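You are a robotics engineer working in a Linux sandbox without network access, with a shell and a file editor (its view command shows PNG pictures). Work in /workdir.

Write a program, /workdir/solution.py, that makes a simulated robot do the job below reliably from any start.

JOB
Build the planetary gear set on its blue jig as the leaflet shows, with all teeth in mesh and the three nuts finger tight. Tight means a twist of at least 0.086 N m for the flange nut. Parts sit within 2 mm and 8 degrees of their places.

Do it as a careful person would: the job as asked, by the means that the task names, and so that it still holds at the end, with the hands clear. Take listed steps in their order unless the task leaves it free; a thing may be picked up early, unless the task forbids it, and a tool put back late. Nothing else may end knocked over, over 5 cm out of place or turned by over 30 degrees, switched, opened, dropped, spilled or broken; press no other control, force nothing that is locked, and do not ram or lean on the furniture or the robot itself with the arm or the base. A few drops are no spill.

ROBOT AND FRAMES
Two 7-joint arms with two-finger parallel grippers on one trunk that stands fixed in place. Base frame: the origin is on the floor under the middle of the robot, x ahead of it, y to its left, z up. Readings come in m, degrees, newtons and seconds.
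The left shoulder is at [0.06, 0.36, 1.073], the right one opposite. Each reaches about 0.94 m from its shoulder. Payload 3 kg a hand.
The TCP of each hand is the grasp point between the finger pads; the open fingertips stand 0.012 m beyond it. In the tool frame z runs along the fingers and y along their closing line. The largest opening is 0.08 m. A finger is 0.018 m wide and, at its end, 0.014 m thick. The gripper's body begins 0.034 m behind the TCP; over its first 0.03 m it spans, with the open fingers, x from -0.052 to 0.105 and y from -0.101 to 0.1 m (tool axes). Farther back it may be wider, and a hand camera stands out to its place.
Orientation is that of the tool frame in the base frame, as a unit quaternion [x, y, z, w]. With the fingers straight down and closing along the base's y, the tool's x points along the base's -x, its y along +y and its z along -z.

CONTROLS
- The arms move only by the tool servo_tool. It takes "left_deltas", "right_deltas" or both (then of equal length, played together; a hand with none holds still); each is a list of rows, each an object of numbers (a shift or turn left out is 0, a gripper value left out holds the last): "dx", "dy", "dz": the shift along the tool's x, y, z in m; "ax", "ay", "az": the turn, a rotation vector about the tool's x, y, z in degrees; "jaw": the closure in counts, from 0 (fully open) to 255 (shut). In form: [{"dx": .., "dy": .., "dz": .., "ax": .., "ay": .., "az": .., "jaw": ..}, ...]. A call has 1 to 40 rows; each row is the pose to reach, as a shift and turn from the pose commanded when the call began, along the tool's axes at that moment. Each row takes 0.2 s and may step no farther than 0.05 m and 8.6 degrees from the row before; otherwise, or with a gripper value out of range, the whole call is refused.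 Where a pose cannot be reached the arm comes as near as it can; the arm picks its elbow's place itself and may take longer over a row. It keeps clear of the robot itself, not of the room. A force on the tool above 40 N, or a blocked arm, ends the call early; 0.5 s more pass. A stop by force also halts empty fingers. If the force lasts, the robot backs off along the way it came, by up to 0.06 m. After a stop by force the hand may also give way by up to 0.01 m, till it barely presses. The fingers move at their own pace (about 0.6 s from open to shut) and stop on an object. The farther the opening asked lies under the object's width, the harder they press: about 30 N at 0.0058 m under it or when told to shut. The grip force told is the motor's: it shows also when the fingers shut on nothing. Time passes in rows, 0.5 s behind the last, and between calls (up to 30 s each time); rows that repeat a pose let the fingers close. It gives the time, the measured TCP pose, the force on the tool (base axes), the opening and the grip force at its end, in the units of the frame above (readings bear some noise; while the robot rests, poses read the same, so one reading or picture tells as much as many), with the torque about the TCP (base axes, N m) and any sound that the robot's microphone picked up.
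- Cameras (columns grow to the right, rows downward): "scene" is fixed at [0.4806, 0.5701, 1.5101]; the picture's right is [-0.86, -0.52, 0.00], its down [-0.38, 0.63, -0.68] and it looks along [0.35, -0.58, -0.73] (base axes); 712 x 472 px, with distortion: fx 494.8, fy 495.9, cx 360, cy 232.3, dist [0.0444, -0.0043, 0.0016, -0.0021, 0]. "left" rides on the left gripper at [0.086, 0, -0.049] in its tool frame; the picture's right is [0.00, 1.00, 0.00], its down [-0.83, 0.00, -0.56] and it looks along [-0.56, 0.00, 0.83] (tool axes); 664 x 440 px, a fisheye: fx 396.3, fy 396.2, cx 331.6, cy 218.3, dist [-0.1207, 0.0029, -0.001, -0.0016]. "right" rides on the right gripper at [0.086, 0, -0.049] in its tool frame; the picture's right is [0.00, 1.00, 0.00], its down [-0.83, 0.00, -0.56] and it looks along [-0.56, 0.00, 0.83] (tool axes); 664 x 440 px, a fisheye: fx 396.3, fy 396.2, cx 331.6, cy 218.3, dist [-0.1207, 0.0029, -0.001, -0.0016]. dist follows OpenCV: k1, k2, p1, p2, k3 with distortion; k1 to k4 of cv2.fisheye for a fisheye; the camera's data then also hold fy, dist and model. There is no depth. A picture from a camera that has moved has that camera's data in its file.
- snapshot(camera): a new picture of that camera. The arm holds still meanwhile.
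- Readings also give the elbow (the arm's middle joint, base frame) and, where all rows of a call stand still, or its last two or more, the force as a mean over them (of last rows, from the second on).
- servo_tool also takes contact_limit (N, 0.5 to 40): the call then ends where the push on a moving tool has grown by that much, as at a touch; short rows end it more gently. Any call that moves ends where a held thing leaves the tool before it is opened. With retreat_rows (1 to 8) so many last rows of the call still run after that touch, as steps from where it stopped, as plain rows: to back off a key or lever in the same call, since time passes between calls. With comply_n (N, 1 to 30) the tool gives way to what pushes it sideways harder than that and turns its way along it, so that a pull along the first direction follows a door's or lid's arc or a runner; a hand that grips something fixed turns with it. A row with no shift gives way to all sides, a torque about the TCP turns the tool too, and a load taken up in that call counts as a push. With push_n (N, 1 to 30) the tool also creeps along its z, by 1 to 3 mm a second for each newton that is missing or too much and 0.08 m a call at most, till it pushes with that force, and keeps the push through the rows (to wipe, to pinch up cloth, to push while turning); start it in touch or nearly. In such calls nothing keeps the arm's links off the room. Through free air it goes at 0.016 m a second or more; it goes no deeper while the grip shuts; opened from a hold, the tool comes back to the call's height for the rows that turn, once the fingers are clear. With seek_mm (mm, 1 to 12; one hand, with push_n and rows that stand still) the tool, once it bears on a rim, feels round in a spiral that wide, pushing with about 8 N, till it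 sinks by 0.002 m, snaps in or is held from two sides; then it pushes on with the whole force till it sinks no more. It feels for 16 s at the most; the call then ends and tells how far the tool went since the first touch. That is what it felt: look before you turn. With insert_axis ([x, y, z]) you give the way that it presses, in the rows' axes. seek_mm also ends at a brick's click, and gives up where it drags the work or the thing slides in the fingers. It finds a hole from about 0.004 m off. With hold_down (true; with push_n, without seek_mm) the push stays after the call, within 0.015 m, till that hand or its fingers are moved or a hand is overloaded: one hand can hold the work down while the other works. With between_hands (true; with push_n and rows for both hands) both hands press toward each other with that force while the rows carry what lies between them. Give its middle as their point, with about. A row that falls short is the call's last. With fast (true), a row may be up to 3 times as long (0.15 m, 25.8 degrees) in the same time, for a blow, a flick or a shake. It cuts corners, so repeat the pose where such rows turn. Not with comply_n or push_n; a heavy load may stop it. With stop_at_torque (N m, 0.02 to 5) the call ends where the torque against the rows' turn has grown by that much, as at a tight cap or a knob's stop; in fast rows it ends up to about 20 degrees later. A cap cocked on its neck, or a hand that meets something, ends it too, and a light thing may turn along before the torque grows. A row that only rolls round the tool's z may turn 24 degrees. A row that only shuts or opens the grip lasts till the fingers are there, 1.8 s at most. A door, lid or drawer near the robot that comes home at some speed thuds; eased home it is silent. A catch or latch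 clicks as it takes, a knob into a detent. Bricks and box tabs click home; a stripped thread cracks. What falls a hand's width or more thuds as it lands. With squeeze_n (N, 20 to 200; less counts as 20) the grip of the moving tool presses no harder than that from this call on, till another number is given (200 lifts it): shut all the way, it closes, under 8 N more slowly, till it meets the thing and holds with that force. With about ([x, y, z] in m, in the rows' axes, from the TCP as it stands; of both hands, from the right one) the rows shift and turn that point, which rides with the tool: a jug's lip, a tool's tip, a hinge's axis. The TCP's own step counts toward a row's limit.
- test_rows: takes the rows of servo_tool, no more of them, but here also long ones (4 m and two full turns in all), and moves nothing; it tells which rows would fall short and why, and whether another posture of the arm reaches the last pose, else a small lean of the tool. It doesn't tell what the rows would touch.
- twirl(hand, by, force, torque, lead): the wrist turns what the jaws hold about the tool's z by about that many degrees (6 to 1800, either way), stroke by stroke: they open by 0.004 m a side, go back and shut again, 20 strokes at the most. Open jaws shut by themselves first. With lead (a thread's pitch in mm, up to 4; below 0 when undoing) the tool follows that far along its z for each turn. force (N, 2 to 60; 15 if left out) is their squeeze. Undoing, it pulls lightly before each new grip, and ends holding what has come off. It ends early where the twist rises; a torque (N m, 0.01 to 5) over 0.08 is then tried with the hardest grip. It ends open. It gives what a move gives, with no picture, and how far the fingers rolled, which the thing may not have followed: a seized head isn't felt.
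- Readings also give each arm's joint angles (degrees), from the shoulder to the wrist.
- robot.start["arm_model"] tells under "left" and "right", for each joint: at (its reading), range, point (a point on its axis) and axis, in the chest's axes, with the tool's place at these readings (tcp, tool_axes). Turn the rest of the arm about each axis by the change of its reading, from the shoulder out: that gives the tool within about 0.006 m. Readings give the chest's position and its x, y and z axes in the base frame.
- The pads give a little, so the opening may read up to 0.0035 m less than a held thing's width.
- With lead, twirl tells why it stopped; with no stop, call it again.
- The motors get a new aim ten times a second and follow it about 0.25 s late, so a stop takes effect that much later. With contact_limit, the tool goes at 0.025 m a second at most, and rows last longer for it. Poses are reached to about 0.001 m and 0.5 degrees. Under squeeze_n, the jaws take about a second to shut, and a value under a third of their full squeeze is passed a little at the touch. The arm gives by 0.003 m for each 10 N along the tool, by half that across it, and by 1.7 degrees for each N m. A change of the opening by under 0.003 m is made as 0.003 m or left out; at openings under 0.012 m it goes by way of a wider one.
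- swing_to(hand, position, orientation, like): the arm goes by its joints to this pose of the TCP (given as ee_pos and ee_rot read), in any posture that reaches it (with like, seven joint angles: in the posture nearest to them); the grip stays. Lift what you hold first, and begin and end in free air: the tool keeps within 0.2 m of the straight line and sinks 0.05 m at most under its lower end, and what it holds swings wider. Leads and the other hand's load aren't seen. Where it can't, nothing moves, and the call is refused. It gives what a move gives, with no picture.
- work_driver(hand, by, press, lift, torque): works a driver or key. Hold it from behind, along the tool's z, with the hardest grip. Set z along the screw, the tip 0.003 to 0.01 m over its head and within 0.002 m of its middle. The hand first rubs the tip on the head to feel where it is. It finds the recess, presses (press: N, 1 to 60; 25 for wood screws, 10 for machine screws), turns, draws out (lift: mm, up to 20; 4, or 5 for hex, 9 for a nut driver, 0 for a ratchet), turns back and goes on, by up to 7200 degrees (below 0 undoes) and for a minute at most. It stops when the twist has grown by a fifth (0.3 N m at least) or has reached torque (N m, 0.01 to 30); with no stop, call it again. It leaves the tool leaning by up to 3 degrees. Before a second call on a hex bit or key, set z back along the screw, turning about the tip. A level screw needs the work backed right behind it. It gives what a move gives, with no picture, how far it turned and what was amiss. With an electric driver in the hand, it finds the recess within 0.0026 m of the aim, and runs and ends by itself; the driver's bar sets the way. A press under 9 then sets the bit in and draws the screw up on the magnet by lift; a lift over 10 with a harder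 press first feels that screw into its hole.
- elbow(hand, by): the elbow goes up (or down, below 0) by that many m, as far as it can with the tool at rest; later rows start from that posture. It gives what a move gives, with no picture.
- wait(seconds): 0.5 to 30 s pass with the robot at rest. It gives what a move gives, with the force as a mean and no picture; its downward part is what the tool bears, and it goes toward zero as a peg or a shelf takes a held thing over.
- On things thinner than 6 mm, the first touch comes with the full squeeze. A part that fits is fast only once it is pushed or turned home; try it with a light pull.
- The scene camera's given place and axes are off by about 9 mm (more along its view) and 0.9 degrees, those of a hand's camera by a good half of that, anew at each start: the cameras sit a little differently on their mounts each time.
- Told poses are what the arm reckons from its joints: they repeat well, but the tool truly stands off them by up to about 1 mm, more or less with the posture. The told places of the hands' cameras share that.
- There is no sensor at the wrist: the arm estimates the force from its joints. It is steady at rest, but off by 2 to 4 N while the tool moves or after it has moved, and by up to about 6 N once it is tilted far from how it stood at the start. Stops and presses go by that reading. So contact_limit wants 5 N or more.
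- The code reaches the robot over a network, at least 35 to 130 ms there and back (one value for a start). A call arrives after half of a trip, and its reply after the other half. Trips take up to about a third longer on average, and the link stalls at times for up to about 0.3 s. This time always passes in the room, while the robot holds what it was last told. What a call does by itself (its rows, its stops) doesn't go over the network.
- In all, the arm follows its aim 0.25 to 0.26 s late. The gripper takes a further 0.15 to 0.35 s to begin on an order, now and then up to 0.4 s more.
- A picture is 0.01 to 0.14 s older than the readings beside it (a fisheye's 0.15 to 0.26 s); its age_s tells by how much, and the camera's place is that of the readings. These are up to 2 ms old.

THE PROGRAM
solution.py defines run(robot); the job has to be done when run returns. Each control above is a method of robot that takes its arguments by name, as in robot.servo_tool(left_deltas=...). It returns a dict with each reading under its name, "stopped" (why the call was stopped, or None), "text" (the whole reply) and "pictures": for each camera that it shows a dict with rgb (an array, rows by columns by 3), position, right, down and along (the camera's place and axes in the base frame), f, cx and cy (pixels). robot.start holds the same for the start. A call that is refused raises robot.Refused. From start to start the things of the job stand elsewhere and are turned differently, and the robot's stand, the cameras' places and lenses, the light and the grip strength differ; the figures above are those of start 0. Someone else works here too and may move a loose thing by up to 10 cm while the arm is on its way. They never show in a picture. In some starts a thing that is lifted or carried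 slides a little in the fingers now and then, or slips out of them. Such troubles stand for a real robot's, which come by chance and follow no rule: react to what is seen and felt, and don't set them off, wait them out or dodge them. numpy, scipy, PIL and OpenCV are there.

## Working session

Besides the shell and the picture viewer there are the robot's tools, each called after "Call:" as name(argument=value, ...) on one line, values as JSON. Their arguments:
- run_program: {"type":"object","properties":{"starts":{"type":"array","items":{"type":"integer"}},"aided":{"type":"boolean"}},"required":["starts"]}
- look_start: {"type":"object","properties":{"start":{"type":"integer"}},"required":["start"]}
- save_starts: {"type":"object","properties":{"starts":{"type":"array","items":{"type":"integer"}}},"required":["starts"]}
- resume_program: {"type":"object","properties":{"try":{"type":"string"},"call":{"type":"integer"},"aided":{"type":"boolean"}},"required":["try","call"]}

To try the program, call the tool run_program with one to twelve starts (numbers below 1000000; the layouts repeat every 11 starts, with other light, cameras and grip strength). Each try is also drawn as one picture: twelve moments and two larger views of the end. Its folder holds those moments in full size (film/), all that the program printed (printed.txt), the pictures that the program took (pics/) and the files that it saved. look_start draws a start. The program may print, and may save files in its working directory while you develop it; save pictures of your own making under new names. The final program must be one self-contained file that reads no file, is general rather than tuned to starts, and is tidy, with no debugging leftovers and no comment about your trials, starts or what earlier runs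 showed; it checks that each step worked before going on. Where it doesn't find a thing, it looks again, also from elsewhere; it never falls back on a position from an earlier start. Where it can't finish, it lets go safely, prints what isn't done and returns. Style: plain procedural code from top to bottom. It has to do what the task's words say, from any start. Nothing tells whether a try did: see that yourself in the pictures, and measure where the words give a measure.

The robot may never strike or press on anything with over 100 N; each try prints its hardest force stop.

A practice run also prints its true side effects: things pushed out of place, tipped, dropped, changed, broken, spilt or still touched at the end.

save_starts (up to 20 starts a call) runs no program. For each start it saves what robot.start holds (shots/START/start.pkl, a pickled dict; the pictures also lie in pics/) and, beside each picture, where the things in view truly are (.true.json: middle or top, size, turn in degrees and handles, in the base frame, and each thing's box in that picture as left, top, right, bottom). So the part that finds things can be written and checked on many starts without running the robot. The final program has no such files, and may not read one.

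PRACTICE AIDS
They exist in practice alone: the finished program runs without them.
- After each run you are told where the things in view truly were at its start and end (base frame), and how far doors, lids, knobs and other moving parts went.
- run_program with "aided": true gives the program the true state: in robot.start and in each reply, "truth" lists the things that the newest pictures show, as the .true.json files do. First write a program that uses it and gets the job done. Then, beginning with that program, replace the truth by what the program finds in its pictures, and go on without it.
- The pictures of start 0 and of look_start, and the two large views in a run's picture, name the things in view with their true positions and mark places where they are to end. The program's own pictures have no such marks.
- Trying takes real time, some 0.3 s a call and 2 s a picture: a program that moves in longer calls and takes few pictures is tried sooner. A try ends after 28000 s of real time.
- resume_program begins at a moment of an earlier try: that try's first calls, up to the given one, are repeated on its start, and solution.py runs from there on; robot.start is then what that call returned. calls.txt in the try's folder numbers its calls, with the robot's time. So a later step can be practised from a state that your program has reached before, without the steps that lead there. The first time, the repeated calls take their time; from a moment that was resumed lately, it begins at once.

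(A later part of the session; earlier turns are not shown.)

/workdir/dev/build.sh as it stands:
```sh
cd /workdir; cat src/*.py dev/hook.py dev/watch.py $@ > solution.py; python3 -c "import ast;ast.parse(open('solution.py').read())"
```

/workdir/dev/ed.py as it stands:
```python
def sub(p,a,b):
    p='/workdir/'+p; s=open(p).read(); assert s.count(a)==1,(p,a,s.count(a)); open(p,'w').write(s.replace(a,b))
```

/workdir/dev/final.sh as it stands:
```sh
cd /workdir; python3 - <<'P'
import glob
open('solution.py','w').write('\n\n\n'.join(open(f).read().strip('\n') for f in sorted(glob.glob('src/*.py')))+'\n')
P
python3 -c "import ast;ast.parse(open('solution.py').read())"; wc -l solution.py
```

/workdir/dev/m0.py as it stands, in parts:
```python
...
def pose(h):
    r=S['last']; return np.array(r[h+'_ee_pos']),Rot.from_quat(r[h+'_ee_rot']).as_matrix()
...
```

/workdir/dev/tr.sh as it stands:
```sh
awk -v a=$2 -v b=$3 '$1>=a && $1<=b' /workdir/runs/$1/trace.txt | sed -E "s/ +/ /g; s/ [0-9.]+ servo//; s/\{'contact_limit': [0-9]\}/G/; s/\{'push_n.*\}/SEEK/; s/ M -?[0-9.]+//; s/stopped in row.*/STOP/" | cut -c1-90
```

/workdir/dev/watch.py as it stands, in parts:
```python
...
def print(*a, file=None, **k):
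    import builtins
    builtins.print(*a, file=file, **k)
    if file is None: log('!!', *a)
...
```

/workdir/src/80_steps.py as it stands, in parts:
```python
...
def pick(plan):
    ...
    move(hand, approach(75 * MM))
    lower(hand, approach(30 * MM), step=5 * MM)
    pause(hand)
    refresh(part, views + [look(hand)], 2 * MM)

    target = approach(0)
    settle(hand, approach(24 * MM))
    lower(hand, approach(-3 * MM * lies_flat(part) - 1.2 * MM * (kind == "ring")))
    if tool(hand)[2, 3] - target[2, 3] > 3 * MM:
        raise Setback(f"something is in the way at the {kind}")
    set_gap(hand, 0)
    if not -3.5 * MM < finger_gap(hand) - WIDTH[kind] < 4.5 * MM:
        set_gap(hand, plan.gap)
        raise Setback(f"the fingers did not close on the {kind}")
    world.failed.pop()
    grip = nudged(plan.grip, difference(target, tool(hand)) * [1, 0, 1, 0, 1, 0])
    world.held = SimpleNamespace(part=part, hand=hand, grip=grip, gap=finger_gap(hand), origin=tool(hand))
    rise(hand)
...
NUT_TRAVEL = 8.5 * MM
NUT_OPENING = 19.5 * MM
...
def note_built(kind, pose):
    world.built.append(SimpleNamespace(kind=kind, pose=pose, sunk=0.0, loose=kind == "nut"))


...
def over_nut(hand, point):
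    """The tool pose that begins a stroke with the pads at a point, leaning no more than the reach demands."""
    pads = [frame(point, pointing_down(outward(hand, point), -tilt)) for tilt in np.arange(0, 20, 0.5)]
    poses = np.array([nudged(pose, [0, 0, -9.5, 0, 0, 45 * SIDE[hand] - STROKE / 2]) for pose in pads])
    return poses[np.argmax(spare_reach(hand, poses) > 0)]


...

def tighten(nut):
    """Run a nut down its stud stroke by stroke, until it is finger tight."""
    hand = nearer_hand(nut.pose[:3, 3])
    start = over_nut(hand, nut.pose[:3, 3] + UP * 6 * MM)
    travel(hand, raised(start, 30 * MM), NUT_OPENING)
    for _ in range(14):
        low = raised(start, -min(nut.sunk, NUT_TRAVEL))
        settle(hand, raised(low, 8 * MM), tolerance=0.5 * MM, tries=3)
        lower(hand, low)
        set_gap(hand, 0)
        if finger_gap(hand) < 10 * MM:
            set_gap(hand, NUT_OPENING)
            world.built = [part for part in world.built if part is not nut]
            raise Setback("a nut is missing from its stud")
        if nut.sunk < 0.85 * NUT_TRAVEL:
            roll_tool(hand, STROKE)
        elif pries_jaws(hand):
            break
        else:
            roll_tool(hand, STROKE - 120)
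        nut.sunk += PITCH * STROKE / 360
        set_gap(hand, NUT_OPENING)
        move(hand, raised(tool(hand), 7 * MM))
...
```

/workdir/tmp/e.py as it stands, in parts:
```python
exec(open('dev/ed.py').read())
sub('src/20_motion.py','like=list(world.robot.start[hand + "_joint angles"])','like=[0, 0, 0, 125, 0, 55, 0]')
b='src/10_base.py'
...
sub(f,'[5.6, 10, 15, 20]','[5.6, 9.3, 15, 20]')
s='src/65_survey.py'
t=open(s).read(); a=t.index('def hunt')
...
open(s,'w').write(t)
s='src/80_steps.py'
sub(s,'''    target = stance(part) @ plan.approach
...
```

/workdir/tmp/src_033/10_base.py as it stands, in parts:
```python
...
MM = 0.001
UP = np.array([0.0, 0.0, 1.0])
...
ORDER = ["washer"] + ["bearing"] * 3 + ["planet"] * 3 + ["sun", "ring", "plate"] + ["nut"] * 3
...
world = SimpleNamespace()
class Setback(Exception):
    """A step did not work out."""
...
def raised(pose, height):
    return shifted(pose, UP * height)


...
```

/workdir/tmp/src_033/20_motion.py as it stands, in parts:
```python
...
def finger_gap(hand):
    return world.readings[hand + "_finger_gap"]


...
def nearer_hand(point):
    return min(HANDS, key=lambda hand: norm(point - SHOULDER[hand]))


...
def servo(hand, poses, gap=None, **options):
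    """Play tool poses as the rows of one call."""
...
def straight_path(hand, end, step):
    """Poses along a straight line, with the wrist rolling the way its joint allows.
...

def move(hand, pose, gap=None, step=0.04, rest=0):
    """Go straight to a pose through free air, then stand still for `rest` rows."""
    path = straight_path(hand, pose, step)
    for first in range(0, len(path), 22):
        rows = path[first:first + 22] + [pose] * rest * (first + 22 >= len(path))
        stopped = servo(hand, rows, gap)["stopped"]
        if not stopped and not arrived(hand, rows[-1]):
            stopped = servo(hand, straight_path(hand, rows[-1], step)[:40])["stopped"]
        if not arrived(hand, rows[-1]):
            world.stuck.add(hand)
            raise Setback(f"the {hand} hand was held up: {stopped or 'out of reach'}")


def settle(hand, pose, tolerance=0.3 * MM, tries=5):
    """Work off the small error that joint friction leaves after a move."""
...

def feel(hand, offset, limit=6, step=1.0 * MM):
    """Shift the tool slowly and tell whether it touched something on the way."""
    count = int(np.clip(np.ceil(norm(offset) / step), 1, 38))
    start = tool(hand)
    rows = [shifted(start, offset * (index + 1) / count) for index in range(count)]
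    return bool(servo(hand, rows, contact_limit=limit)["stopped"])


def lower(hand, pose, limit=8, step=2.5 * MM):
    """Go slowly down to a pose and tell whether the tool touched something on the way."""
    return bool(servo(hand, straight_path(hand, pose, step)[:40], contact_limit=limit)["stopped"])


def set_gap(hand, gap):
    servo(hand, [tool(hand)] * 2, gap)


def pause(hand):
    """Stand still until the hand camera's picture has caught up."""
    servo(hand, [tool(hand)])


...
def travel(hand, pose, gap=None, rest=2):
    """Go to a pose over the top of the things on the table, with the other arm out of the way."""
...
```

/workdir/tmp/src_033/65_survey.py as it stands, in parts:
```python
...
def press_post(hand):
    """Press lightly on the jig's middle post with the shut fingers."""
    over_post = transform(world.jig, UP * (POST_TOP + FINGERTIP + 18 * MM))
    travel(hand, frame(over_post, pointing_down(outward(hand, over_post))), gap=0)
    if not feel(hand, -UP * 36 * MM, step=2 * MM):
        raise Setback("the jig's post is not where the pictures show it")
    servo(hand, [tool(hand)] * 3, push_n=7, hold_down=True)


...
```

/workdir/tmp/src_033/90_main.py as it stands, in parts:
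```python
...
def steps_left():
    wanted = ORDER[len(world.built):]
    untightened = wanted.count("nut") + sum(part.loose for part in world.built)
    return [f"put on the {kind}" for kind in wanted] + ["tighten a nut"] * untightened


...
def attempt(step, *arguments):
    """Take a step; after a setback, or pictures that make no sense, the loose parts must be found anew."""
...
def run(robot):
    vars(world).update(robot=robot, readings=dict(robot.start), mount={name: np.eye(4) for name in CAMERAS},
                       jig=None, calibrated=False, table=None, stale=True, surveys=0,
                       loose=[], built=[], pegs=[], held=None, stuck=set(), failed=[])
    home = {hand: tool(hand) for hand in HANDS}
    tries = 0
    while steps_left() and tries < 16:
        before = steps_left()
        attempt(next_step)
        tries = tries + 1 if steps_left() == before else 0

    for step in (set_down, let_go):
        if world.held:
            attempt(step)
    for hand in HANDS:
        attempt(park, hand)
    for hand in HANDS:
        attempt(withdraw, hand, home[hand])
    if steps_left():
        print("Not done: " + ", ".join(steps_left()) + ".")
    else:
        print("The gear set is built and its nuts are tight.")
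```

Call:
resume_program(try="040_start85", call=656, aided=true)

```text
start 85: the program ran to its end; ended at 1057 s after 2 calls; force stops 0; side effects: none; picture: runs/041_start85/film.png
truly, at the start (base frame, m): bronze thrust washer middle [0.828, -0.251, 0.759], turned -89.0 degrees; needle bearing middle [0.77, -0.203, 0.757], turned 174.0 degrees; planet gear middle [0.623, 0.073, 0.749], turned -134.0 degrees; needle bearing middle [0.572, 0.01, 0.749], turned 80.0 degrees; planet gear middle [0.606, -0.045, 0.749], turned 39.0 degrees; needle bearing middle [0.725, -0.161, 0.757], turned -105.0 degrees; planet gear middle [0.923, -0.271, 0.749], turned 170.0 degrees; sun gear middle [0.718, -0.09, 0.774], turned -90.0 degrees; ring gear middle [0.638, 0.261, 0.756], turned -92.0 degrees; three-armed plate middle [0.829, 0.286, 0.756], turned 81.0 degrees; flange nut middle [0.608, -0.137, 0.763], turned -89.0 degrees; flange nut middle [0.61, -0.203, 0.763], turned -89.0 degrees; flange nut middle [0.611, -0.269, 0.763], turned -89.0 degrees; parts board middle [0.735, 0.21, 0.751], turned -90.0 degrees; parts board middle [0.73, -0.201, 0.751], turned -89.0 degrees
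truly, at the end (base frame, m): planet gear middle [0.738, 0.053, 0.789], turned -168.0 degrees; planet gear middle [0.804, 0.015, 0.789], turned -23.0 degrees; planet gear middle [0.738, -0.023, 0.789], turned 169.0 degrees; sun gear middle [0.76, 0.015, 0.809], turned -105.0 degrees; ring gear middle [0.76, 0.015, 0.789], turned -130.0 degrees; three-armed plate middle [0.754, 0.024, 0.807], turned 30.0 degrees; flange nut middle [0.804, 0.015, 0.81], turned -65.0 degrees; flange nut middle [0.738, 0.053, 0.81], turned -10.0 degrees; flange nut middle [0.738, -0.023, 0.818], turned -14.0 degrees; parts board middle [0.735, 0.21, 0.751], turned -90.0 degrees; leaflet middle [0.996, 0.015, 0.873], turned -90.0 degrees; parts board middle [0.73, -0.201, 0.751], turned -89.0 degrees
clock: 1054.9
left_ee_pos: [0.7381, 0.0527, 0.8287]
left_ee_rot: [-0.427, 0.904, 0.0, -0.001]
left_ft_force: [-3.6, 5.8, 2.0]
left_mean force: [-2.66, 4.8, 1.24]
left_moment: [-0.64, -0.05, -0.1]
left_finger_gap: 0.0
left_grasp_force: 19.2
left_joint angles: [17.0, 52.9, 10.3, 74.5, -10.1, 53.6, 79.7]
left_elbow: [0.3439, 0.2581, 1.1991]
right_ee_pos: [0.4499, -0.4401, 1.0094]
right_ee_rot: [-0.003, 1.0, -0.001, 0.001]
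right_ft_force: [1.8, -3.0, -1.2]
right_mean force: [1.81, -3.12, -1.02]
right_moment: [0.31, 0.14, 0.17]
right_finger_gap: 0.0192
right_grasp_force: 0.0
right_joint angles: [1.6, -22.0, -13.2, 150.9, -6.4, 50.6, -6.9]
right_elbow: [0.0168, -0.3799, 1.3962]
left joints allow a turn about the tool's z of: [310.0, -60.0]
chest position: [-0.0001, -0.0001, 1.0729]
chest axes: [[1.0, 0.0, 0.0001], [0.0, 1.0, 0.0], [-0.0001, 0.0, 1.0]]
[('flange nut', [0.804, 0.015, 0.81], -65.0, 0), ('flange nut', [0.738, 0.053, 0.81], -10.0, 0), ('flange nut', [0.738, -0.023, 0.818], -14.0, 0)]
[0.7381, 0.0527, 0.8287] 0.0 19.2
```

```bash
cd /workdir; cp tmp/solution_030.py solution.py; ls runs/041*/pics; n=$(grep TIGHTEN runs/028_start52/log.txt | sed -n 2p | cut -d'|' -f1); bash dev/tr.sh 028_start52 $((n+3)) $((n+80)) | grep -A1 " G " | grep -v "^--"
```

```text
712_left.json
712_left.png
531 l 9 G [738.9 52.3 836. ] F [1.4 0.4 1.5] gap 18.9 
532 l 2 [738.9 52.4 836.2] F [1.4 0.2 1.5] gap 18.9 
534 l 4 G [738.5 52.5 828. ] F [1.1 0. 1.2] gap 18.9 
535 l 2 [738. 52.8 828. ] F [-1.4 1.9 0.9] gap 14.1 
540 l 4 G [738.4 52.4 826.5] F [2. 2.3 1.6] gap 19.6 
541 l 2 [738. 52.8 826.6] F [-0.5 2.5 1.9] gap 12.6 
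549 l 4 G [738.3 52.3 826.6] F [0.6 1.2 0.3] gap 19.6 
550 l 2 [738. 52.6 826.9] F [0.8 1.3 0.8] gap 12.6 
558 l 4 G [738.5 51.7 826.3] F [0.6 2.6 0.5] gap 19.6 
559 l 2 [737.6 52.4 826.1] F [-2. 3.4 0.7] gap 12.6 
564 l 4 G [738.4 52.3 825.4] F [0.4 0.7 3. ] gap 19.6 
565 l 2 [737.9 52.8 825.3] F [-1.6 2.3 3.2] gap 12.6 
571 l 4 G [738.1 52.5 824.6] F [0.7 1.3 1.1] gap 19.6 
572 l 2 [737.8 52.7 824.6] F [-0.8 1.7 1.1] gap 12.6 
578 l 4 G [738.1 52.4 823.6] F [0.9 0.9 1.6] gap 19.6 
579 l 2 [737.8 52.4 822.6] F [0. 1.2 1.5] gap 12.6 
587 l 4 G [738. 52.9 822.3] F [1.9 1.9 0.9] gap 19.6 
588 l 2 [737.9 53. 822.3] F [1.1 1.9 1.2] gap 12.6 
594 l 4 G [738.2 52.3 821.6] F [0. 1.1 2.4] gap 19.6 
595 l 2 [738. 52.5 821.5] F [-0.9 2.7 2. ] gap 12.6 
601 l 4 G [738.4 52.5 821.4] F [1.3 1.2 1.9] gap 19.6 
602 l 2 [738.1 52.8 821.3] F [-0.4 1.9 1.3] gap 12.6 
```

```bash
cd /workdir; python3 - <<'E'
exec(open('dev/ed.py').read())
s=open('src/20_motion.py').read()
a=s.index('def feel(hand'); b=s.index('def set_gap(hand')
s=s[:a]+'''def lower(hand, pose, limit=8, step=2.5 * MM):
    """Go slowly down to a pose and tell whether the tool touched something on the way.

    The force reading can jump in free air, so a touch well short of the pose has to be felt twice.
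    """
    for _ in range(2):
        stopped = servo(hand, straight_path(hand, pose, step)[:40], contact_limit=limit)["stopped"]
        if not stopped or not stands_over(hand, pose):
            break
    return bool(stopped)


'''+s[b:]
open('src/20_motion.py','w').write(s)
sub('src/20_motion.py','''def move(hand, pose, gap=None''','''def stands_over(hand, pose):
    """Whether the tool has not come all the way down to a pose."""
    return tool(hand)[2, 3] - pose[2, 3] > 3 * MM


def move(hand, pose, gap=None''')
sub('src/65_survey.py','''    if not feel(hand, -UP * 36 * MM, step=2 * MM):''','''    if not lower(hand, raised(tool(hand), -36 * MM), limit=6, step=2 * MM):''')
sub('src/80_steps.py','''    if tool(hand)[2, 3] - target[2, 3] > 3 * MM:
        raise Setback(f"something is in the way at the {kind}")''','''    if stands_over(hand, target):
        raise Setback(f"something is in the way at the {kind}")''')
s=open('src/80_steps.py').read()
a=s.index('def tighten(nut)'); b=s.index('        if nut.sunk < 0.85 * NUT_TRAVEL:')
s=s[:a]+'''def grip_nut(hand, nut, start):
    """Come down round a nut and shut the jaws on it; where they meet only the stud, feel farther down."""
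    for _ in range(4):
        low = raised(start, -min(nut.sunk, NUT_TRAVEL))
        settle(hand, raised(low, 8 * MM), tolerance=0.5 * MM, tries=3)
        if lower(hand, low) and stands_over(hand, low):
            raise Setback("something is in the way at the nut")
        set_gap(hand, 0)
        if finger_gap(hand) > 10 * MM:
            return
        set_gap(hand, NUT_OPENING)
        nut.sunk += NUT_TRAVEL / 3
    world.built = [part for part in world.built if part is not nut]
    raise Setback("a nut is missing from its stud")


def tighten(nut):
    """Run a nut down its stud stroke by stroke, until it is finger tight."""
    hand = nearer_hand(nut.pose[:3, 3])
    start = over_nut(hand, nut.pose[:3, 3] + UP * 6 * MM)
    travel(hand, raised(start, 30 * MM), NUT_OPENING)
    for _ in range(14):
        grip_nut(hand, nut, start)
'''+s[b:]
open('src/80_steps.py','w').write(s)
sub('src/90_main.py','''    tries = 0
    while steps_left() and tries < 16:
        before = steps_left()
        attempt(next_step)
        tries = tries + 1 if steps_left() == before else 0
''','''    fewest, tries = len(steps_left()), 0
    while steps_left() and tries < 16:
        attempt(next_step)
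        tries += 1
        if len(steps_left()) < fewest:
            fewest, tries = len(steps_left()), 0
''')
E
grep -n "while \|feel(" src/*.py
echo "stops during tightening in run 028:"; for d in runs/028*; do n=$(grep TIGHTEN $d/log.txt | head -1 | cut -d'|' -f1); echo -n "$(awk -v n=$n '$1>n && /contact_limit/' $d/trace.txt | wc -l)/$(awk -v n=$n '$1>n && /stopped/' $d/trace.txt | wc -l) "; done; echo
n=$(grep TIGHTEN runs/028_start52/log.txt | sed -n 2p | cut -d'|' -f1); ls runs/028_start52/cp_* | tr '\n' ' ' | sed 's#runs/028_start52/##g'; echo " second tighten at $n"
python3 - <<'E'
import glob
exec(''.join(open(f).read() for f in sorted(glob.glob('/workdir/src/*.py'))))
n=[0]
def next_step():
    n[0]+=1; assert n[0]<1000
    if len(world.built)<13: note_built(ORDER[len(world.built)],np.eye(4))
    else: world.built.pop()
tool=lambda h:np.eye(4); park=withdraw=lambda *a:None
run(SimpleNamespace(start={})); print('flip-flop ends after',n[0],'steps')
E
```

```text
src/90_main.py:47:    while steps_left() and tries < 16:
stops during tightening in run 028:
33/0 33/0 33/0 33/0 33/0 33/0 33/0 33/0 33/0 33/0 33/0 
cp_0.pkl cp_104.pkl cp_131.pkl cp_164.pkl cp_193.pkl cp_220.pkl cp_245.pkl cp_276.pkl cp_301.pkl cp_334.pkl cp_363.pkl cp_37.pkl cp_393.pkl cp_418.pkl cp_446.pkl cp_527.pkl cp_613.pkl cp_74.pkl  second tighten at 527
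Not done: tighten a nut, tighten a nut, tighten a nut.
flip-flop ends after 29 steps
```

```bash
cd /workdir; echo /workdir/runs/028_start52/cp_527.pkl > tmp/resume.txt
cat > tmp/noconfirm.py <<'E'
def confirm(kind, seat, hand): return seat
E
bash dev/build.sh tmp/noconfirm.py
```

```text
(no output)
```

Call:
resume_program(try="040_start85", call=656)

```text
start 85: the program ran to its end; ended at 1311 s after 153 calls; force stops 0; side effects: none; picture: runs/042_start85/film.png
truly, at the start (base frame, m): bronze thrust washer middle [0.828, -0.251, 0.759], turned -89.0 degrees; needle bearing middle [0.77, -0.203, 0.757], turned 174.0 degrees; planet gear middle [0.623, 0.073, 0.749], turned -134.0 degrees; needle bearing middle [0.572, 0.01, 0.749], turned 80.0 degrees; planet gear middle [0.606, -0.045, 0.749], turned 39.0 degrees; needle bearing middle [0.725, -0.161, 0.757], turned -105.0 degrees; planet gear middle [0.923, -0.271, 0.749], turned 170.0 degrees; sun gear middle [0.718, -0.09, 0.774], turned -90.0 degrees; ring gear middle [0.638, 0.261, 0.756], turned -92.0 degrees; three-armed plate middle [0.829, 0.286, 0.756], turned 81.0 degrees; flange nut middle [0.608, -0.137, 0.763], turned -89.0 degrees; flange nut middle [0.61, -0.203, 0.763], turned -89.0 degrees; flange nut middle [0.611, -0.269, 0.763], turned -89.0 degrees; parts board middle [0.735, 0.21, 0.751], turned -90.0 degrees; parts board middle [0.73, -0.201, 0.751], turned -89.0 degrees
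truly, at the end (base frame, m): planet gear middle [0.738, 0.053, 0.789], turned -168.0 degrees; planet gear middle [0.804, 0.015, 0.789], turned -24.0 degrees; planet gear middle [0.738, -0.023, 0.789], turned 169.0 degrees; sun gear middle [0.76, 0.015, 0.809], turned -105.0 degrees; ring gear middle [0.76, 0.015, 0.789], turned -130.0 degrees; three-armed plate middle [0.755, 0.024, 0.807], turned 30.0 degrees; flange nut middle [0.804, 0.015, 0.81], turned -66.0 degrees; flange nut middle [0.738, 0.053, 0.81], turned -45.0 degrees; flange nut middle [0.738, -0.023, 0.81], turned -28.0 degrees; parts board middle [0.735, 0.21, 0.751], turned -90.0 degrees; leaflet middle [0.996, 0.015, 0.873], turned -90.0 degrees; parts board middle [0.73, -0.201, 0.751], turned -89.0 degrees
The gear set is built and its nuts are tight.
```

```bash
cd /workdir; cat runs/042*/log.txt; bash dev/tr.sh 042_start85 528 590 | grep -A1 " G " | grep -v "^--\| G "; bash dev/final.sh; python3 dev/stages.py runs/040_start7* runs/040_start8[0-4]
```

```text
527|1055 TIGHTEN
596|1161   tight 7.83
596|1161 TIGHTEN
676|1302   tight 7.50
680|1311 !! The gear set is built and its nuts are tight.
680|1311 END built 13 left 0 real 191
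533 l 2 [737.9 52.9 836.2] F [ 0.6 2.3 -4. ] gap 19.9 
536 l 2 [739.1 52.3 828.9] F [ 0. 2.4 -1.8] gap 0.0 
542 l 2 [737.5 53. 825.8] F [-2.5 4.3 2.4] gap 12.2 
551 l 2 [738.3 53.5 825.1] F [-2.7 3.6 0.5] gap 13.7 
558 l 2 [737.8 52.9 824.1] F [-2.4 2.3 -0.6] gap 13.7 
564 l 2 [737.8 52.9 822.5] F [-4.3 4.5 0.1] gap 13.9 
573 l 2 [737.7 53.1 822.4] F [-2.3 3. 0. ] gap 13.9 
582 l 2 [738.2 53.6 821.7] F [-4.5 3.9 -0.6] gap 13.9 
588 l 2 [738. 53.3 820.7] F [-0.2 3.6 -0.9] gap 14.1 
1716 solution.py
```

```bash
cd /workdir; bash dev/final.sh; cp solution.py tmp/solution_043.py; grep -c "truth\|open(\|pickle\|_dev" solution.py
```

```text
1716 solution.py
0
```

Call:
run_program(starts=[86,87,88,89,90,91,92,93,94,95,96,97])

```text
start 86: the program ran to its end; ended at 1171 s after 717 calls; force stops 0; side effects: none; picture: runs/043_start86/film.png
truly, at the start (base frame, m): bronze thrust washer middle [0.817, -0.139, 0.759], turned -88.0 degrees; needle bearing middle [0.871, 0.175, 0.749], turned 65.0 degrees; planet gear middle [0.861, -0.232, 0.749], turned -161.0 degrees; needle bearing middle [0.781, 0.206, 0.749], turned 180.0 degrees; planet gear middle [0.648, -0.119, 0.757], turned 87.0 degrees; needle bearing middle [0.866, 0.136, 0.749], turned -91.0 degrees; planet gear middle [0.683, -0.245, 0.749], turned 27.0 degrees; sun gear middle [0.761, -0.057, 0.777], turned 86.0 degrees; ring gear middle [0.622, 0.337, 0.757], turned -46.0 degrees; three-armed plate middle [0.626, 0.107, 0.752], turned 23.0 degrees; flange nut middle [0.594, -0.03, 0.763], turned -88.0 degrees; flange nut middle [0.597, -0.096, 0.763], turned -88.0 degrees; flange nut middle [0.6, -0.162, 0.763], turned -88.0 degrees; parts board middle [0.734, 0.334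, 0.751], turned -95.0 degrees; parts board middle [0.717, -0.091, 0.751], turned -88.0 degrees
truly, at the end (base frame, m): planet gear middle [0.738, 0.076, 0.789], turned -119.0 degrees; planet gear middle [0.804, 0.115, 0.789], turned 73.0 degrees; planet gear middle [0.738, 0.153, 0.789], turned 47.0 degrees; sun gear middle [0.76, 0.115, 0.809], turned -180.0 degrees; ring gear middle [0.761, 0.115, 0.789], turned -30.0 degrees; three-armed plate middle [0.755, 0.125, 0.807], turned 30.0 degrees; flange nut middle [0.804, 0.115, 0.81], turned -143.0 degrees; flange nut middle [0.738, 0.153, 0.81], turned -94.0 degrees; flange nut middle [0.738, 0.077, 0.81], turned -123.0 degrees; parts board middle [0.734, 0.334, 0.751], turned -95.0 degrees; parts board middle [0.717, -0.091, 0.751], turned -88.0 degrees
The gear set is built and its nuts are tight.

start 87: the program ran to its end; ended at 1126 s after 749 calls; force stops 0; side effects: none; picture: runs/043_start87/film.png
truly, at the start (base frame, m): bronze thrust washer middle [0.81, -0.065, 0.759], turned -88.0 degrees; needle bearing middle [0.728, -0.006, 0.757], turned -166.0 degrees; planet gear middle [0.626, 0.137, 0.749], turned 91.0 degrees; needle bearing middle [0.589, 0.235, 0.749], turned 69.0 degrees; planet gear middle [0.657, 0.227, 0.749], turned 81.0 degrees; needle bearing middle [0.674, -0.049, 0.757], turned 90.0 degrees; planet gear middle [0.73, -0.108, 0.757], turned 87.0 degrees; sun gear middle [0.699, -0.218, 0.769], turned 68.0 degrees; ring gear middle [0.665, 0.454, 0.756], turned -102.0 degrees; three-armed plate middle [0.822, 0.401, 0.756], turned -18.0 degrees; flange nut middle [0.588, 0.045, 0.763], turned -88.0 degrees; flange nut middle [0.59,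 -0.021, 0.763], turned -88.0 degrees; flange nut middle [0.593, -0.087, 0.763], turned -88.0 degrees; parts board middle [0.722, 0.356, 0.751], turned -95.0 degrees; parts board middle [0.71, -0.017, 0.751], turned -88.0 degrees
truly, at the end (base frame, m): planet gear middle [0.804, 0.165, 0.789], turned -169.0 degrees; planet gear middle [0.738, 0.203, 0.789], turned 25.0 degrees; planet gear middle [0.738, 0.127, 0.789], turned -143.0 degrees; sun gear middle [0.76, 0.165, 0.809], turned 180.0 degrees; ring gear middle [0.76, 0.165, 0.789], turned 43.0 degrees; three-armed plate middle [0.771, 0.165, 0.807], turned -90.0 degrees; flange nut middle [0.738, 0.127, 0.81], turned -118.0 degrees; flange nut middle [0.738, 0.203, 0.81], turned -88.0 degrees; flange nut middle [0.804, 0.165, 0.81], turned -139.0 degrees; parts board middle [0.722, 0.356, 0.751], turned -95.0 degrees; parts board middle [0.71, -0.016, 0.751], turned -88.0 degrees
Setback: the bearing is no longer where it was.
The gear set is built and its nuts are tight.

start 88: the program ran to its end; ended at 1254 s after 770 calls; force stops 0; side effects: none; picture: runs/043_start88/film.png
truly, at the start (base frame, m): bronze thrust washer middle [0.825, -0.164, 0.759], turned -89.0 degrees; needle bearing middle [0.655, 0.025, 0.749], turned 90.0 degrees; planet gear middle [0.792, -0.042, 0.757], turned -41.0 degrees; needle bearing middle [0.722, -0.026, 0.757], turned 132.0 degrees; planet gear middle [0.593, 0.063, 0.749], turned 160.0 degrees; needle bearing middle [0.772, -0.184, 0.757], turned -25.0 degrees; planet gear middle [0.848, -0.296, 0.749], turned 58.0 degrees; sun gear middle [0.762, -0.277, 0.769], turned 130.0 degrees; ring gear middle [0.638, 0.256, 0.757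], turned 11.0 degrees; three-armed plate middle [0.823, 0.174, 0.758], turned -149.0 degrees; flange nut middle [0.605, -0.049, 0.763], turned -89.0 degrees; flange nut middle [0.606, -0.115, 0.763], turned -89.0 degrees; flange nut middle [0.607, -0.181, 0.763], turned -89.0 degrees; parts board middle [0.735, 0.26, 0.751], turned -90.0 degrees; parts board middle [0.726, -0.113, 0.751], turned -89.0 degrees
truly, at the end (base frame, m): planet gear middle [0.738, 0.027, 0.789], turned -70.0 degrees; planet gear middle [0.804, 0.065, 0.789], turned 24.0 degrees; planet gear middle [0.738, 0.103, 0.789], turned 97.0 degrees; sun gear middle [0.76, 0.065, 0.809], turned -120.0 degrees; ring gear middle [0.76, 0.065, 0.789], turned 37.0 degrees; three-armed plate middle [0.771, 0.065, 0.807], turned -90.0 degrees; flange nut middle [0.738, 0.103, 0.81], turned -50.0 degrees; flange nut middle [0.804, 0.065, 0.81], turned -175.0 degrees; flange nut middle [0.738, 0.027, 0.81], turned -115.0 degrees; parts board middle [0.735, 0.26, 0.751], turned -90.0 degrees; parts board middle [0.726, -0.113, 0.751], turned -89.0 degrees
Setback: the bearing is no longer where it was.
The gear set is built and its nuts are tight.

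start 89: the program ran to its end; ended at 1115 s after 714 calls; force stops 0; side effects: none; picture: runs/043_start89/film.png
truly, at the start (base frame, m): bronze thrust washer middle [0.833, -0.247, 0.759], turned -90.0 degrees; needle bearing middle [0.853, -0.111, 0.757], turned 21.0 degrees; planet gear middle [0.698, -0.365, 0.749], turned 98.0 degrees; needle bearing middle [0.811, 0.09, 0.759], turned -78.0 degrees; planet gear middle [0.606, 0.037, 0.749], turned -130.0 degrees; needle bearing middle [0.633, -0.062, 0.749], turned -20.0 degrees; planet gear middle [0.787, -0.347, 0.749], turned 142.0 degrees; sun gear middle [0.949, -0.316, 0.769], turned -28.0 degrees; ring gear middle [0.626, 0.196, 0.757], turned 84.0 degrees; three-armed plate middle [0.768, 0.306, 0.756], turned 96.0 degrees; flange nut middle [0.615, -0.129, 0.763], turned -90.0 degrees; flange nut middle [0.615, -0.195, 0.763], turned -90.0 degrees; flange nut middle [0.615, -0.261, 0.763], turned -90.0 degrees; parts board middle [0.735, -0.195, 0.751], turned -90.0 degrees; parts board middle [0.735, 0.222, 0.751], turned -91.0 degrees
truly, at the end (base frame, m): planet gear middle [0.738, 0.053, 0.789], turned -145.0 degrees; planet gear middle [0.804, 0.015, 0.789], turned -145.0 degrees; planet gear middle [0.738, -0.023, 0.789], turned 144.0 degrees; sun gear middle [0.76, 0.015, 0.809], turned -75.0 degrees; ring gear middle [0.76, 0.015, 0.789], turned 56.0 degrees; three-armed plate middle [0.754, 0.025, 0.807], turned 30.0 degrees; flange nut middle [0.804, 0.015, 0.81], turned -116.0 degrees; flange nut middle [0.738, -0.023, 0.81], turned -94.0 degrees; flange nut middle [0.738, 0.053, 0.81], turned -26.0 degrees; parts board middle [0.735, -0.195,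 0.751], turned -90.0 degrees; parts board middle [0.735, 0.222, 0.751], turned -91.0 degrees
The gear set is built and its nuts are tight.

start 90: the program ran to its end; ended at 1029 s after 669 calls; force stops 0; side effects: none; picture: runs/043_start90/film.png
truly, at the start (base frame, m): bronze thrust washer middle [0.833, -0.147, 0.759], turned -90.0 degrees; needle bearing middle [0.593, 0.098, 0.749], turned -20.0 degrees; planet gear middle [0.734, -0.223, 0.749], turned 87.0 degrees; needle bearing middle [0.56, -0.169, 0.749], turned 134.0 degrees; planet gear middle [0.613, 0.04, 0.749], turned 81.0 degrees; needle bearing middle [0.728, -0.014, 0.757], turned 173.0 degrees; planet gear middle [0.735, -0.126, 0.757], turned -18.0 degrees; sun gear middle [0.65, 0.119, 0.774], turned -76.0 degrees; ring gear middle [0.619, 0.422, 0.755], turned 143.0 degrees; three-armed plate middle [0.801, 0.355, 0.766], turned -89.0 degrees; flange nut middle [0.615, -0.029, 0.763], turned -90.0 degrees; flange nut middle [0.615, -0.095, 0.763], turned -90.0 degrees; flange nut middle [0.615, -0.161, 0.763], turned -90.0 degrees; parts board middle [0.714, 0.354, 0.751], turned -89.0 degrees; parts board middle [0.735, -0.095, 0.751], turned -90.0 degrees; leaflet middle [0.996, 0.115, 0.873], turned -90.0 degrees
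truly, at the end (base frame, m): planet gear middle [0.739, 0.077, 0.789], turned 25.0 degrees; planet gear middle [0.804, 0.115, 0.789], turned 0.0 degrees; planet gear middle [0.739, 0.153, 0.789], turned -26.0 degrees; sun gear middle [0.76, 0.115, 0.809], turned -135.0 degrees; ring gear middle [0.761, 0.115, 0.789], turned -84.0 degrees; three-armed plate middle [0.771, 0.115, 0.807], turned -90.0 degrees; flange nut middle [0.804, 0.115, 0.81], turned -147.0 degrees; flange nut middle [0.738, 0.153, 0.81], turned -97.0 degrees; flange nut middle [0.738, 0.077, 0.81], turned -65.0 degrees; parts board middle [0.714, 0.354, 0.751], turned -89.0 degrees; parts board middle [0.735, -0.095, 0.751], turned -90.0 degrees; leaflet middle [0.996, 0.115, 0.873], turned -90.0 degrees
The gear set is built and its nuts are tight.

start 91: the program ran to its end; ended at 1319 s after 803 calls; force stops 0; side effects: none; picture: runs/043_start91/film.png
truly, at the start (base frame, m): bronze thrust washer middle [0.819, -0.252, 0.759], turned -90.0 degrees; needle bearing middle [0.576, 0.013, 0.749], turned -55.0 degrees; planet gear middle [0.631, 0.073, 0.749], turned 173.0 degrees; needle bearing middle [0.644, -0.333, 0.749], turned -26.0 degrees; planet gear middle [0.6, -0.041, 0.749], turned 150.0 degrees; needle bearing middle [0.854, -0.084, 0.749], turned 151.0 degrees; planet gear middle [0.703, -0.35, 0.749], turned -114.0 degrees; sun gear middle [0.74, -0.154, 0.777], turned -130.0 degrees; ring gear middle [0.631, 0.276, 0.755], turned 41.0 degrees; three-armed plate middle [0.792, 0.269, 0.756], turned 84.0 degrees; flange nut middle [0.602, -0.132, 0.763], turned -90.0 degrees; flange nut middle [0.602, -0.198, 0.763], turned -90.0 degrees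; flange nut middle [0.601, -0.264, 0.763], turned -90.0 degrees; parts board middle [0.722, -0.199, 0.751], turned -90.0 degrees
truly, at the end (base frame, m): planet gear middle [0.738, 0.053, 0.789], turned 144.0 degrees; planet gear middle [0.804, 0.015, 0.789], turned 98.0 degrees; planet gear middle [0.738, -0.023, 0.789], turned -93.0 degrees; sun gear middle [0.76, 0.015, 0.809], turned -46.0 degrees; ring gear middle [0.76, 0.015, 0.789], turned 177.0 degrees; three-armed plate middle [0.754, 0.025, 0.807], turned 30.0 degrees; flange nut middle [0.804, 0.015, 0.81], turned -110.0 degrees; flange nut middle [0.738, 0.053, 0.81], turned 15.0 degrees; flange nut middle [0.738, -0.023, 0.81], turned -30.0 degrees; parts board middle [0.722, -0.201, 0.751], turned -91.0 degrees
Setback: the washer is not on its seat.
The gear set is built and its nuts are tight.

start 92: the program ran to its end; ended at 833 s after 473 calls; force stops 0; side effects: none; picture: runs/043_start92/film.png
truly, at the start (base frame, m): bronze thrust washer middle [0.833, -0.247, 0.759], turned -90.0 degrees; needle bearing middle [0.869, 0.074, 0.749], turned 158.0 degrees; planet gear middle [0.623, -0.021, 0.749], turned -126.0 degrees; needle bearing middle [0.628, 0.054, 0.749], turned -80.0 degrees; planet gear middle [0.679, -0.142, 0.757], turned 60.0 degrees; needle bearing middle [0.815, -0.332, 0.749], turned -76.0 degrees; planet gear middle [0.745, -0.229, 0.757], turned 44.0 degrees; sun gear middle [0.93, -0.305, 0.769], turned 22.0 degrees; ring gear middle [0.61, 0.164, 0.755], turned 83.0 degrees; three-armed plate middle [0.803, 0.289, 0.756], turned -107.0 degrees; flange nut middle [0.615, -0.129, 0.763], turned -90.0 degrees; flange nut middle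 [0.615, -0.195, 0.763], turned -90.0 degrees; flange nut middle [0.615, -0.261, 0.763], turned -90.0 degrees; parts board middle [0.727, 0.231, 0.751], turned -91.0 degrees; parts board middle [0.735, -0.195, 0.751], turned -90.0 degrees
truly, at the end (base frame, m): bronze thrust washer middle [0.76, 0.015, 0.779], turned -59.0 degrees; needle bearing middle [0.876, -0.009, 0.749], turned 158.0 degrees; planet gear middle [0.623, -0.021, 0.749], turned -126.0 degrees; needle bearing middle [0.804, 0.015, 0.789], turned -108.0 degrees; planet gear middle [0.679, -0.142, 0.757], turned 60.0 degrees; needle bearing middle [0.738, 0.053, 0.789], turned 15.0 degrees; planet gear middle [0.745, -0.229, 0.757], turned 44.0 degrees; sun gear middle [0.93, -0.305, 0.769], turned 22.0 degrees; ring gear middle [0.61, 0.164, 0.755], turned 83.0 degrees; three-armed plate middle [0.803, 0.289, 0.756], turned -107.0 degrees; flange nut middle [0.615, -0.129, 0.763], turned -90.0 degrees; flange nut middle [0.615, -0.195, 0.763], turned -90.0 degrees; flange nut middle [0.615, -0.261, 0.763], turned -90.0 degrees; parts board middle [0.727, 0.231, 0.751], turned -91.0 degrees; parts board middle [0.735, -0.195, 0.751], turned -90.0 degrees
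Setback: the bearing is no longer where it was.
Setback: the fingers can't get at the bearing.
Setback: the fingers can't get at the bearing.
Setback: the fingers can't get at the bearing.
Setback: the fingers can't get at the bearing.
Setback: the fingers can't get at the bearing.
Setback: the fingers can't get at the bearing.
Setback: the fingers can't get at the bearing.
Not done: put on the bearing, put on the planet, put on the planet, put on the planet, put on the sun, put on the ring, put on the plate, put on the nut, put on the nut, put on the nut, tighten a nut, tighten a nut, tighten a nut.

start 93: the program ran to its end; ended at 1434 s after 916 calls; force stops 0; side effects: none; picture: runs/043_start93/film.png
truly, at the start (base frame, m): bronze thrust washer middle [0.833, -0.247, 0.759], turned -90.0 degrees; needle bearing middle [0.66, 0.018, 0.749], turned -90.0 degrees; planet gear middle [0.567, -0.173, 0.749], turned 14.0 degrees; needle bearing middle [0.603, 0.065, 0.749], turned 46.0 degrees; planet gear middle [0.763, -0.362, 0.749], turned -131.0 degrees; needle bearing middle [0.672, -0.082, 0.749], turned 68.0 degrees; planet gear middle [0.606, 0.001, 0.749], turned 51.0 degrees; sun gear middle [0.68, -0.266, 0.777], turned -120.0 degrees; ring gear middle [0.643, 0.289, 0.755], turned -110.0 degrees; three-armed plate middle [0.813, 0.28, 0.756], turned -45.0 degrees; flange nut middle [0.615, -0.129, 0.763], turned -90.0 degrees; flange nut middle [0.615, -0.195, 0.763], turned -90.0 degrees; flange nut middle [0.615, -0.261, 0.763], turned -90.0 degrees; parts board middle [0.729, 0.206, 0.751], turned -92.0 degrees; parts board middle [0.735, -0.195, 0.751], turned -90.0 degrees
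truly, at the end (base frame, m): planet gear middle [0.738, -0.023, 0.789], turned 71.0 degrees; planet gear middle [0.738, 0.053, 0.789], turned -49.0 degrees; planet gear middle [0.804, 0.015, 0.789], turned 24.0 degrees; sun gear middle [0.76, 0.015, 0.809], turned -14.0 degrees; ring gear middle [0.76, 0.015, 0.789], turned 37.0 degrees; three-armed plate middle [0.771, 0.015, 0.807], turned -90.0 degrees; flange nut middle [0.804, 0.015, 0.81], turned -110.0 degrees; flange nut middle [0.738, -0.023, 0.81], turned -135.0 degrees; flange nut middle [0.738, 0.053, 0.81], turned -11.0 degrees; parts board middle [0.729, 0.206, 0.751], turned -92.0 degrees; parts board middle [0.735, -0.195, 0.751], turned -90.0 degrees
Setback: the washer slipped out of the fingers.
Setback: the washer is not on its seat.
Setback: the bearing is no longer where it was.
The gear set is built and its nuts are tight.

start 94: the program ran to its end; ended at 1181 s after 789 calls; force stops 0; side effects: none; picture: runs/043_start94/film.png
truly, at the start (base frame, m): bronze thrust washer middle [0.626, -0.057, 0.759], turned -135.0 degrees; needle bearing middle [0.384, 0.037, 0.749], turned -63.0 degrees; planet gear middle [0.68, 0.091, 0.757], turned 32.0 degrees; needle bearing middle [0.788, 0.049, 0.749], turned -37.0 degrees; planet gear middle [0.472, -0.043, 0.749], turned 25.0 degrees; needle bearing middle [0.683, 0.151, 0.759], turned 135.0 degrees; planet gear middle [0.629, 0.043, 0.757], turned 107.0 degrees; sun gear middle [0.723, -0.166, 0.769], turned 42.0 degrees; ring gear middle [0.896, 0.448, 0.757], turned 112.0 degrees; three-armed plate middle [0.665, 0.289, 0.748], turned -117.0 degrees; flange nut middle [0.556, 0.181, 0.763], turned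 -135.0 degrees; flange nut middle [0.509, 0.134, 0.763], turned -135.0 degrees; flange nut middle [0.462, 0.088, 0.763], turned -135.0 degrees; parts board middle [0.594, 0.049, 0.751], turned -135.0 degrees
truly, at the end (base frame, m): planet gear middle [0.718, 0.169, 0.789], turned 172.0 degrees; planet gear middle [0.792, 0.15, 0.789], turned 77.0 degrees; planet gear middle [0.772, 0.223, 0.789], turned 123.0 degrees; sun gear middle [0.76, 0.18, 0.809], turned 120.0 degrees; ring gear middle [0.761, 0.18, 0.789], turned -15.0 degrees; three-armed plate middle [0.768, 0.172, 0.807], turned -135.0 degrees; flange nut middle [0.718, 0.169, 0.81], turned -122.0 degrees; flange nut middle [0.791, 0.149, 0.81], turned -132.0 degrees; flange nut middle [0.771, 0.223, 0.81], turned -168.0 degrees; parts board middle [0.594, 0.049, 0.751], turned -135.0 degrees
Setback: something is in the way at the bearing.
The gear set is built and its nuts are tight.

start 95: the program ran to its end; ended at 1339 s after 746 calls; force stops 0; side effects: none; picture: runs/043_start95/film.png
truly, at the start (base frame, m): bronze thrust washer middle [0.833, -0.247, 0.759], turned -90.0 degrees; needle bearing middle [0.565, -0.156, 0.749], turned 5.0 degrees; planet gear middle [0.81, -0.384, 0.749], turned -59.0 degrees; needle bearing middle [0.629, -0.05, 0.749], turned -159.0 degrees; planet gear middle [0.617, 0.022, 0.749], turned 126.0 degrees; needle bearing middle [0.754, -0.196, 0.757], turned 45.0 degrees; planet gear middle [0.732, -0.301, 0.754], turned -10.0 degrees; sun gear middle [0.935, -0.283, 0.769], turned 53.0 degrees; ring gear middle [0.614, 0.261, 0.757], turned -48.0 degrees; three-armed plate middle [0.855, 0.328, 0.754], turned 3.0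 degrees; flange nut middle [0.615, -0.129, 0.763], turned -90.0 degrees; flange nut middle [0.615, -0.195, 0.763], turned -90.0 degrees; flange nut middle [0.615, -0.261, 0.763], turned -90.0 degrees; parts board middle [0.725, 0.237, 0.751], turned -88.0 degrees; parts board middle [0.735, -0.195, 0.751], turned -90.0 degrees
truly, at the end (base frame, m): bronze thrust washer middle [0.76, 0.015, 0.779], turned -58.0 degrees; needle bearing middle [0.804, 0.015, 0.789], turned 21.0 degrees; planet gear middle [0.81, -0.384, 0.749], turned -59.0 degrees; needle bearing middle [0.204, 0.023, 0.055], turned -128.0 degrees; planet gear middle [0.617, 0.022, 0.749], turned 126.0 degrees; needle bearing middle [0.738, 0.053, 0.789], turned 134.0 degrees; planet gear middle [0.732, -0.301, 0.754], turned -10.0 degrees; sun gear middle [0.935, -0.283, 0.769], turned 53.0 degrees; ring gear middle [0.614, 0.261, 0.757], turned -48.0 degrees; three-armed plate middle [0.855, 0.328, 0.754], turned 3.0 degrees; flange nut middle [0.615, -0.129, 0.763], turned -90.0 degrees; flange nut middle [0.615, -0.195, 0.763], turned -90.0 degrees; flange nut middle [0.615, -0.261, 0.763], turned -90.0 degrees; parts board middle [0.725, 0.237, 0.751], turned -88.0 degrees; parts board middle [0.735, -0.195, 0.751], turned -90.0 degrees
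Setback: the bearing slipped out of the fingers.
Setback: no bearing is in sight.
Setback: no bearing is in sight.
Setback: no bearing is in sight.
Setback: no bearing is in sight.
Setback: no bearing is in sight.
Setback: no bearing is in sight.
Setback: no bearing is in sight.
Setback: no bearing is in sight.
Not done: put on the bearing, put on the planet, put on the planet, put on the planet, put on the sun, put on the ring, put on the plate, put on the nut, put on the nut, put on the nut, tighten a nut, tighten a nut, tighten a nut.

start 96: the program ran to its end; ended at 1101 s after 711 calls; force stops 0; side effects: none; picture: runs/043_start96/film.png
truly, at the start (base frame, m): bronze thrust washer middle [0.829, -0.251, 0.759], turned -89.0 degrees; needle bearing middle [0.77, -0.203, 0.757], turned 174.0 degrees; planet gear middle [0.623, 0.073, 0.749], turned -134.0 degrees; needle bearing middle [0.572, 0.011, 0.749], turned 80.0 degrees; planet gear middle [0.606, -0.045, 0.749], turned 39.0 degrees; needle bearing middle [0.725, -0.161, 0.757], turned -105.0 degrees; planet gear middle [0.923, -0.271, 0.749], turned 170.0 degrees; sun gear middle [0.718, -0.09, 0.774], turned -90.0 degrees; ring gear middle [0.638, 0.261, 0.756], turned -92.0 degrees; three-armed plate middle [0.829, 0.287, 0.756], turned 81.0 degrees; flange nut middle [0.609, -0.137, 0.763], turned -89.0 degrees; flange nut middle [0.61, -0.203, 0.763], turned -89.0 degrees; flange nut middle [0.611, -0.269, 0.763], turned -89.0 degrees; parts board middle [0.735, 0.21, 0.751], turned -90.0 degrees; parts board middle [0.73, -0.201, 0.751], turned -89.0 degrees
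truly, at the end (base frame, m): planet gear middle [0.738, 0.053, 0.789], turned -169.0 degrees; planet gear middle [0.804, 0.015, 0.789], turned -23.0 degrees; planet gear middle [0.738, -0.023, 0.789], turned -168.0 degrees; sun gear middle [0.76, 0.015, 0.809], turned -105.0 degrees; ring gear middle [0.761, 0.015, 0.789], turned 30.0 degrees; three-armed plate middle [0.755, 0.025, 0.807], turned 30.0 degrees; flange nut middle [0.738, 0.053, 0.81], turned -64.0 degrees; flange nut middle [0.738, -0.023, 0.81], turned -33.0 degrees; flange nut middle [0.804, 0.015, 0.81], turned 65.0 degrees; parts board middle [0.735, 0.21, 0.751], turned -90.0 degrees; parts board middle [0.73, -0.201, 0.751], turned -89.0 degrees
The gear set is built and its nuts are tight.

start 97: the program ran to its end; ended at 1626 s after 1031 calls; force stops 0; side effects: none; picture: runs/043_start97/film.png
truly, at the start (base frame, m): bronze thrust washer middle [0.817, -0.139, 0.759], turned -88.0 degrees; needle bearing middle [0.871, 0.175, 0.749], turned 66.0 degrees; planet gear middle [0.862, -0.231, 0.749], turned -161.0 degrees; needle bearing middle [0.781, 0.206, 0.749], turned 180.0 degrees; planet gear middle [0.648, -0.118, 0.757], turned 87.0 degrees; needle bearing middle [0.866, 0.137, 0.749], turned -91.0 degrees; planet gear middle [0.683, -0.245, 0.749], turned 27.0 degrees; sun gear middle [0.761, -0.057, 0.777], turned 86.0 degrees; ring gear middle [0.622, 0.337, 0.757], turned -46.0 degrees; three-armed plate middle [0.626, 0.107, 0.752], turned 23.0 degrees; flange nut middle [0.594, -0.03, 0.763], turned -88.0 degrees; flange nut middle [0.597, -0.095, 0.763], turned -88.0 degrees; flange nut middle [0.6, -0.161, 0.763], turned -88.0 degrees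; parts board middle [0.734, 0.335, 0.751], turned -95.0 degrees; parts board middle [0.717, -0.091, 0.751], turned -88.0 degrees
truly, at the end (base frame, m): planet gear middle [0.738, 0.077, 0.789], turned -118.0 degrees; planet gear middle [0.804, 0.115, 0.789], turned 73.0 degrees; planet gear middle [0.738, 0.153, 0.789], turned 25.0 degrees; sun gear middle [0.76, 0.115, 0.809], turned 165.0 degrees; ring gear middle [0.761, 0.115, 0.789], turned -30.0 degrees; three-armed plate middle [0.754, 0.124, 0.807], turned 30.0 degrees; flange nut middle [0.804, 0.115, 0.81], turned -140.0 degrees; flange nut middle [0.738, 0.153, 0.81], turned -86.0 degrees; flange nut middle [0.738, 0.077, 0.81], turned -117.0 degrees; parts board middle [0.734, 0.335, 0.751], turned -95.0 degrees; parts board middle [0.717, -0.091, 0.751], turned -88.0 degrees
Setback: the washer slipped out of the fingers.
Setback: the washer is no longer where it was.
Setback: the washer slipped out of the fingers.
Setback: the planet slipped out of the fingers.
Setback: the nut does not go in.
The gear set is built and its nuts are tight.
```

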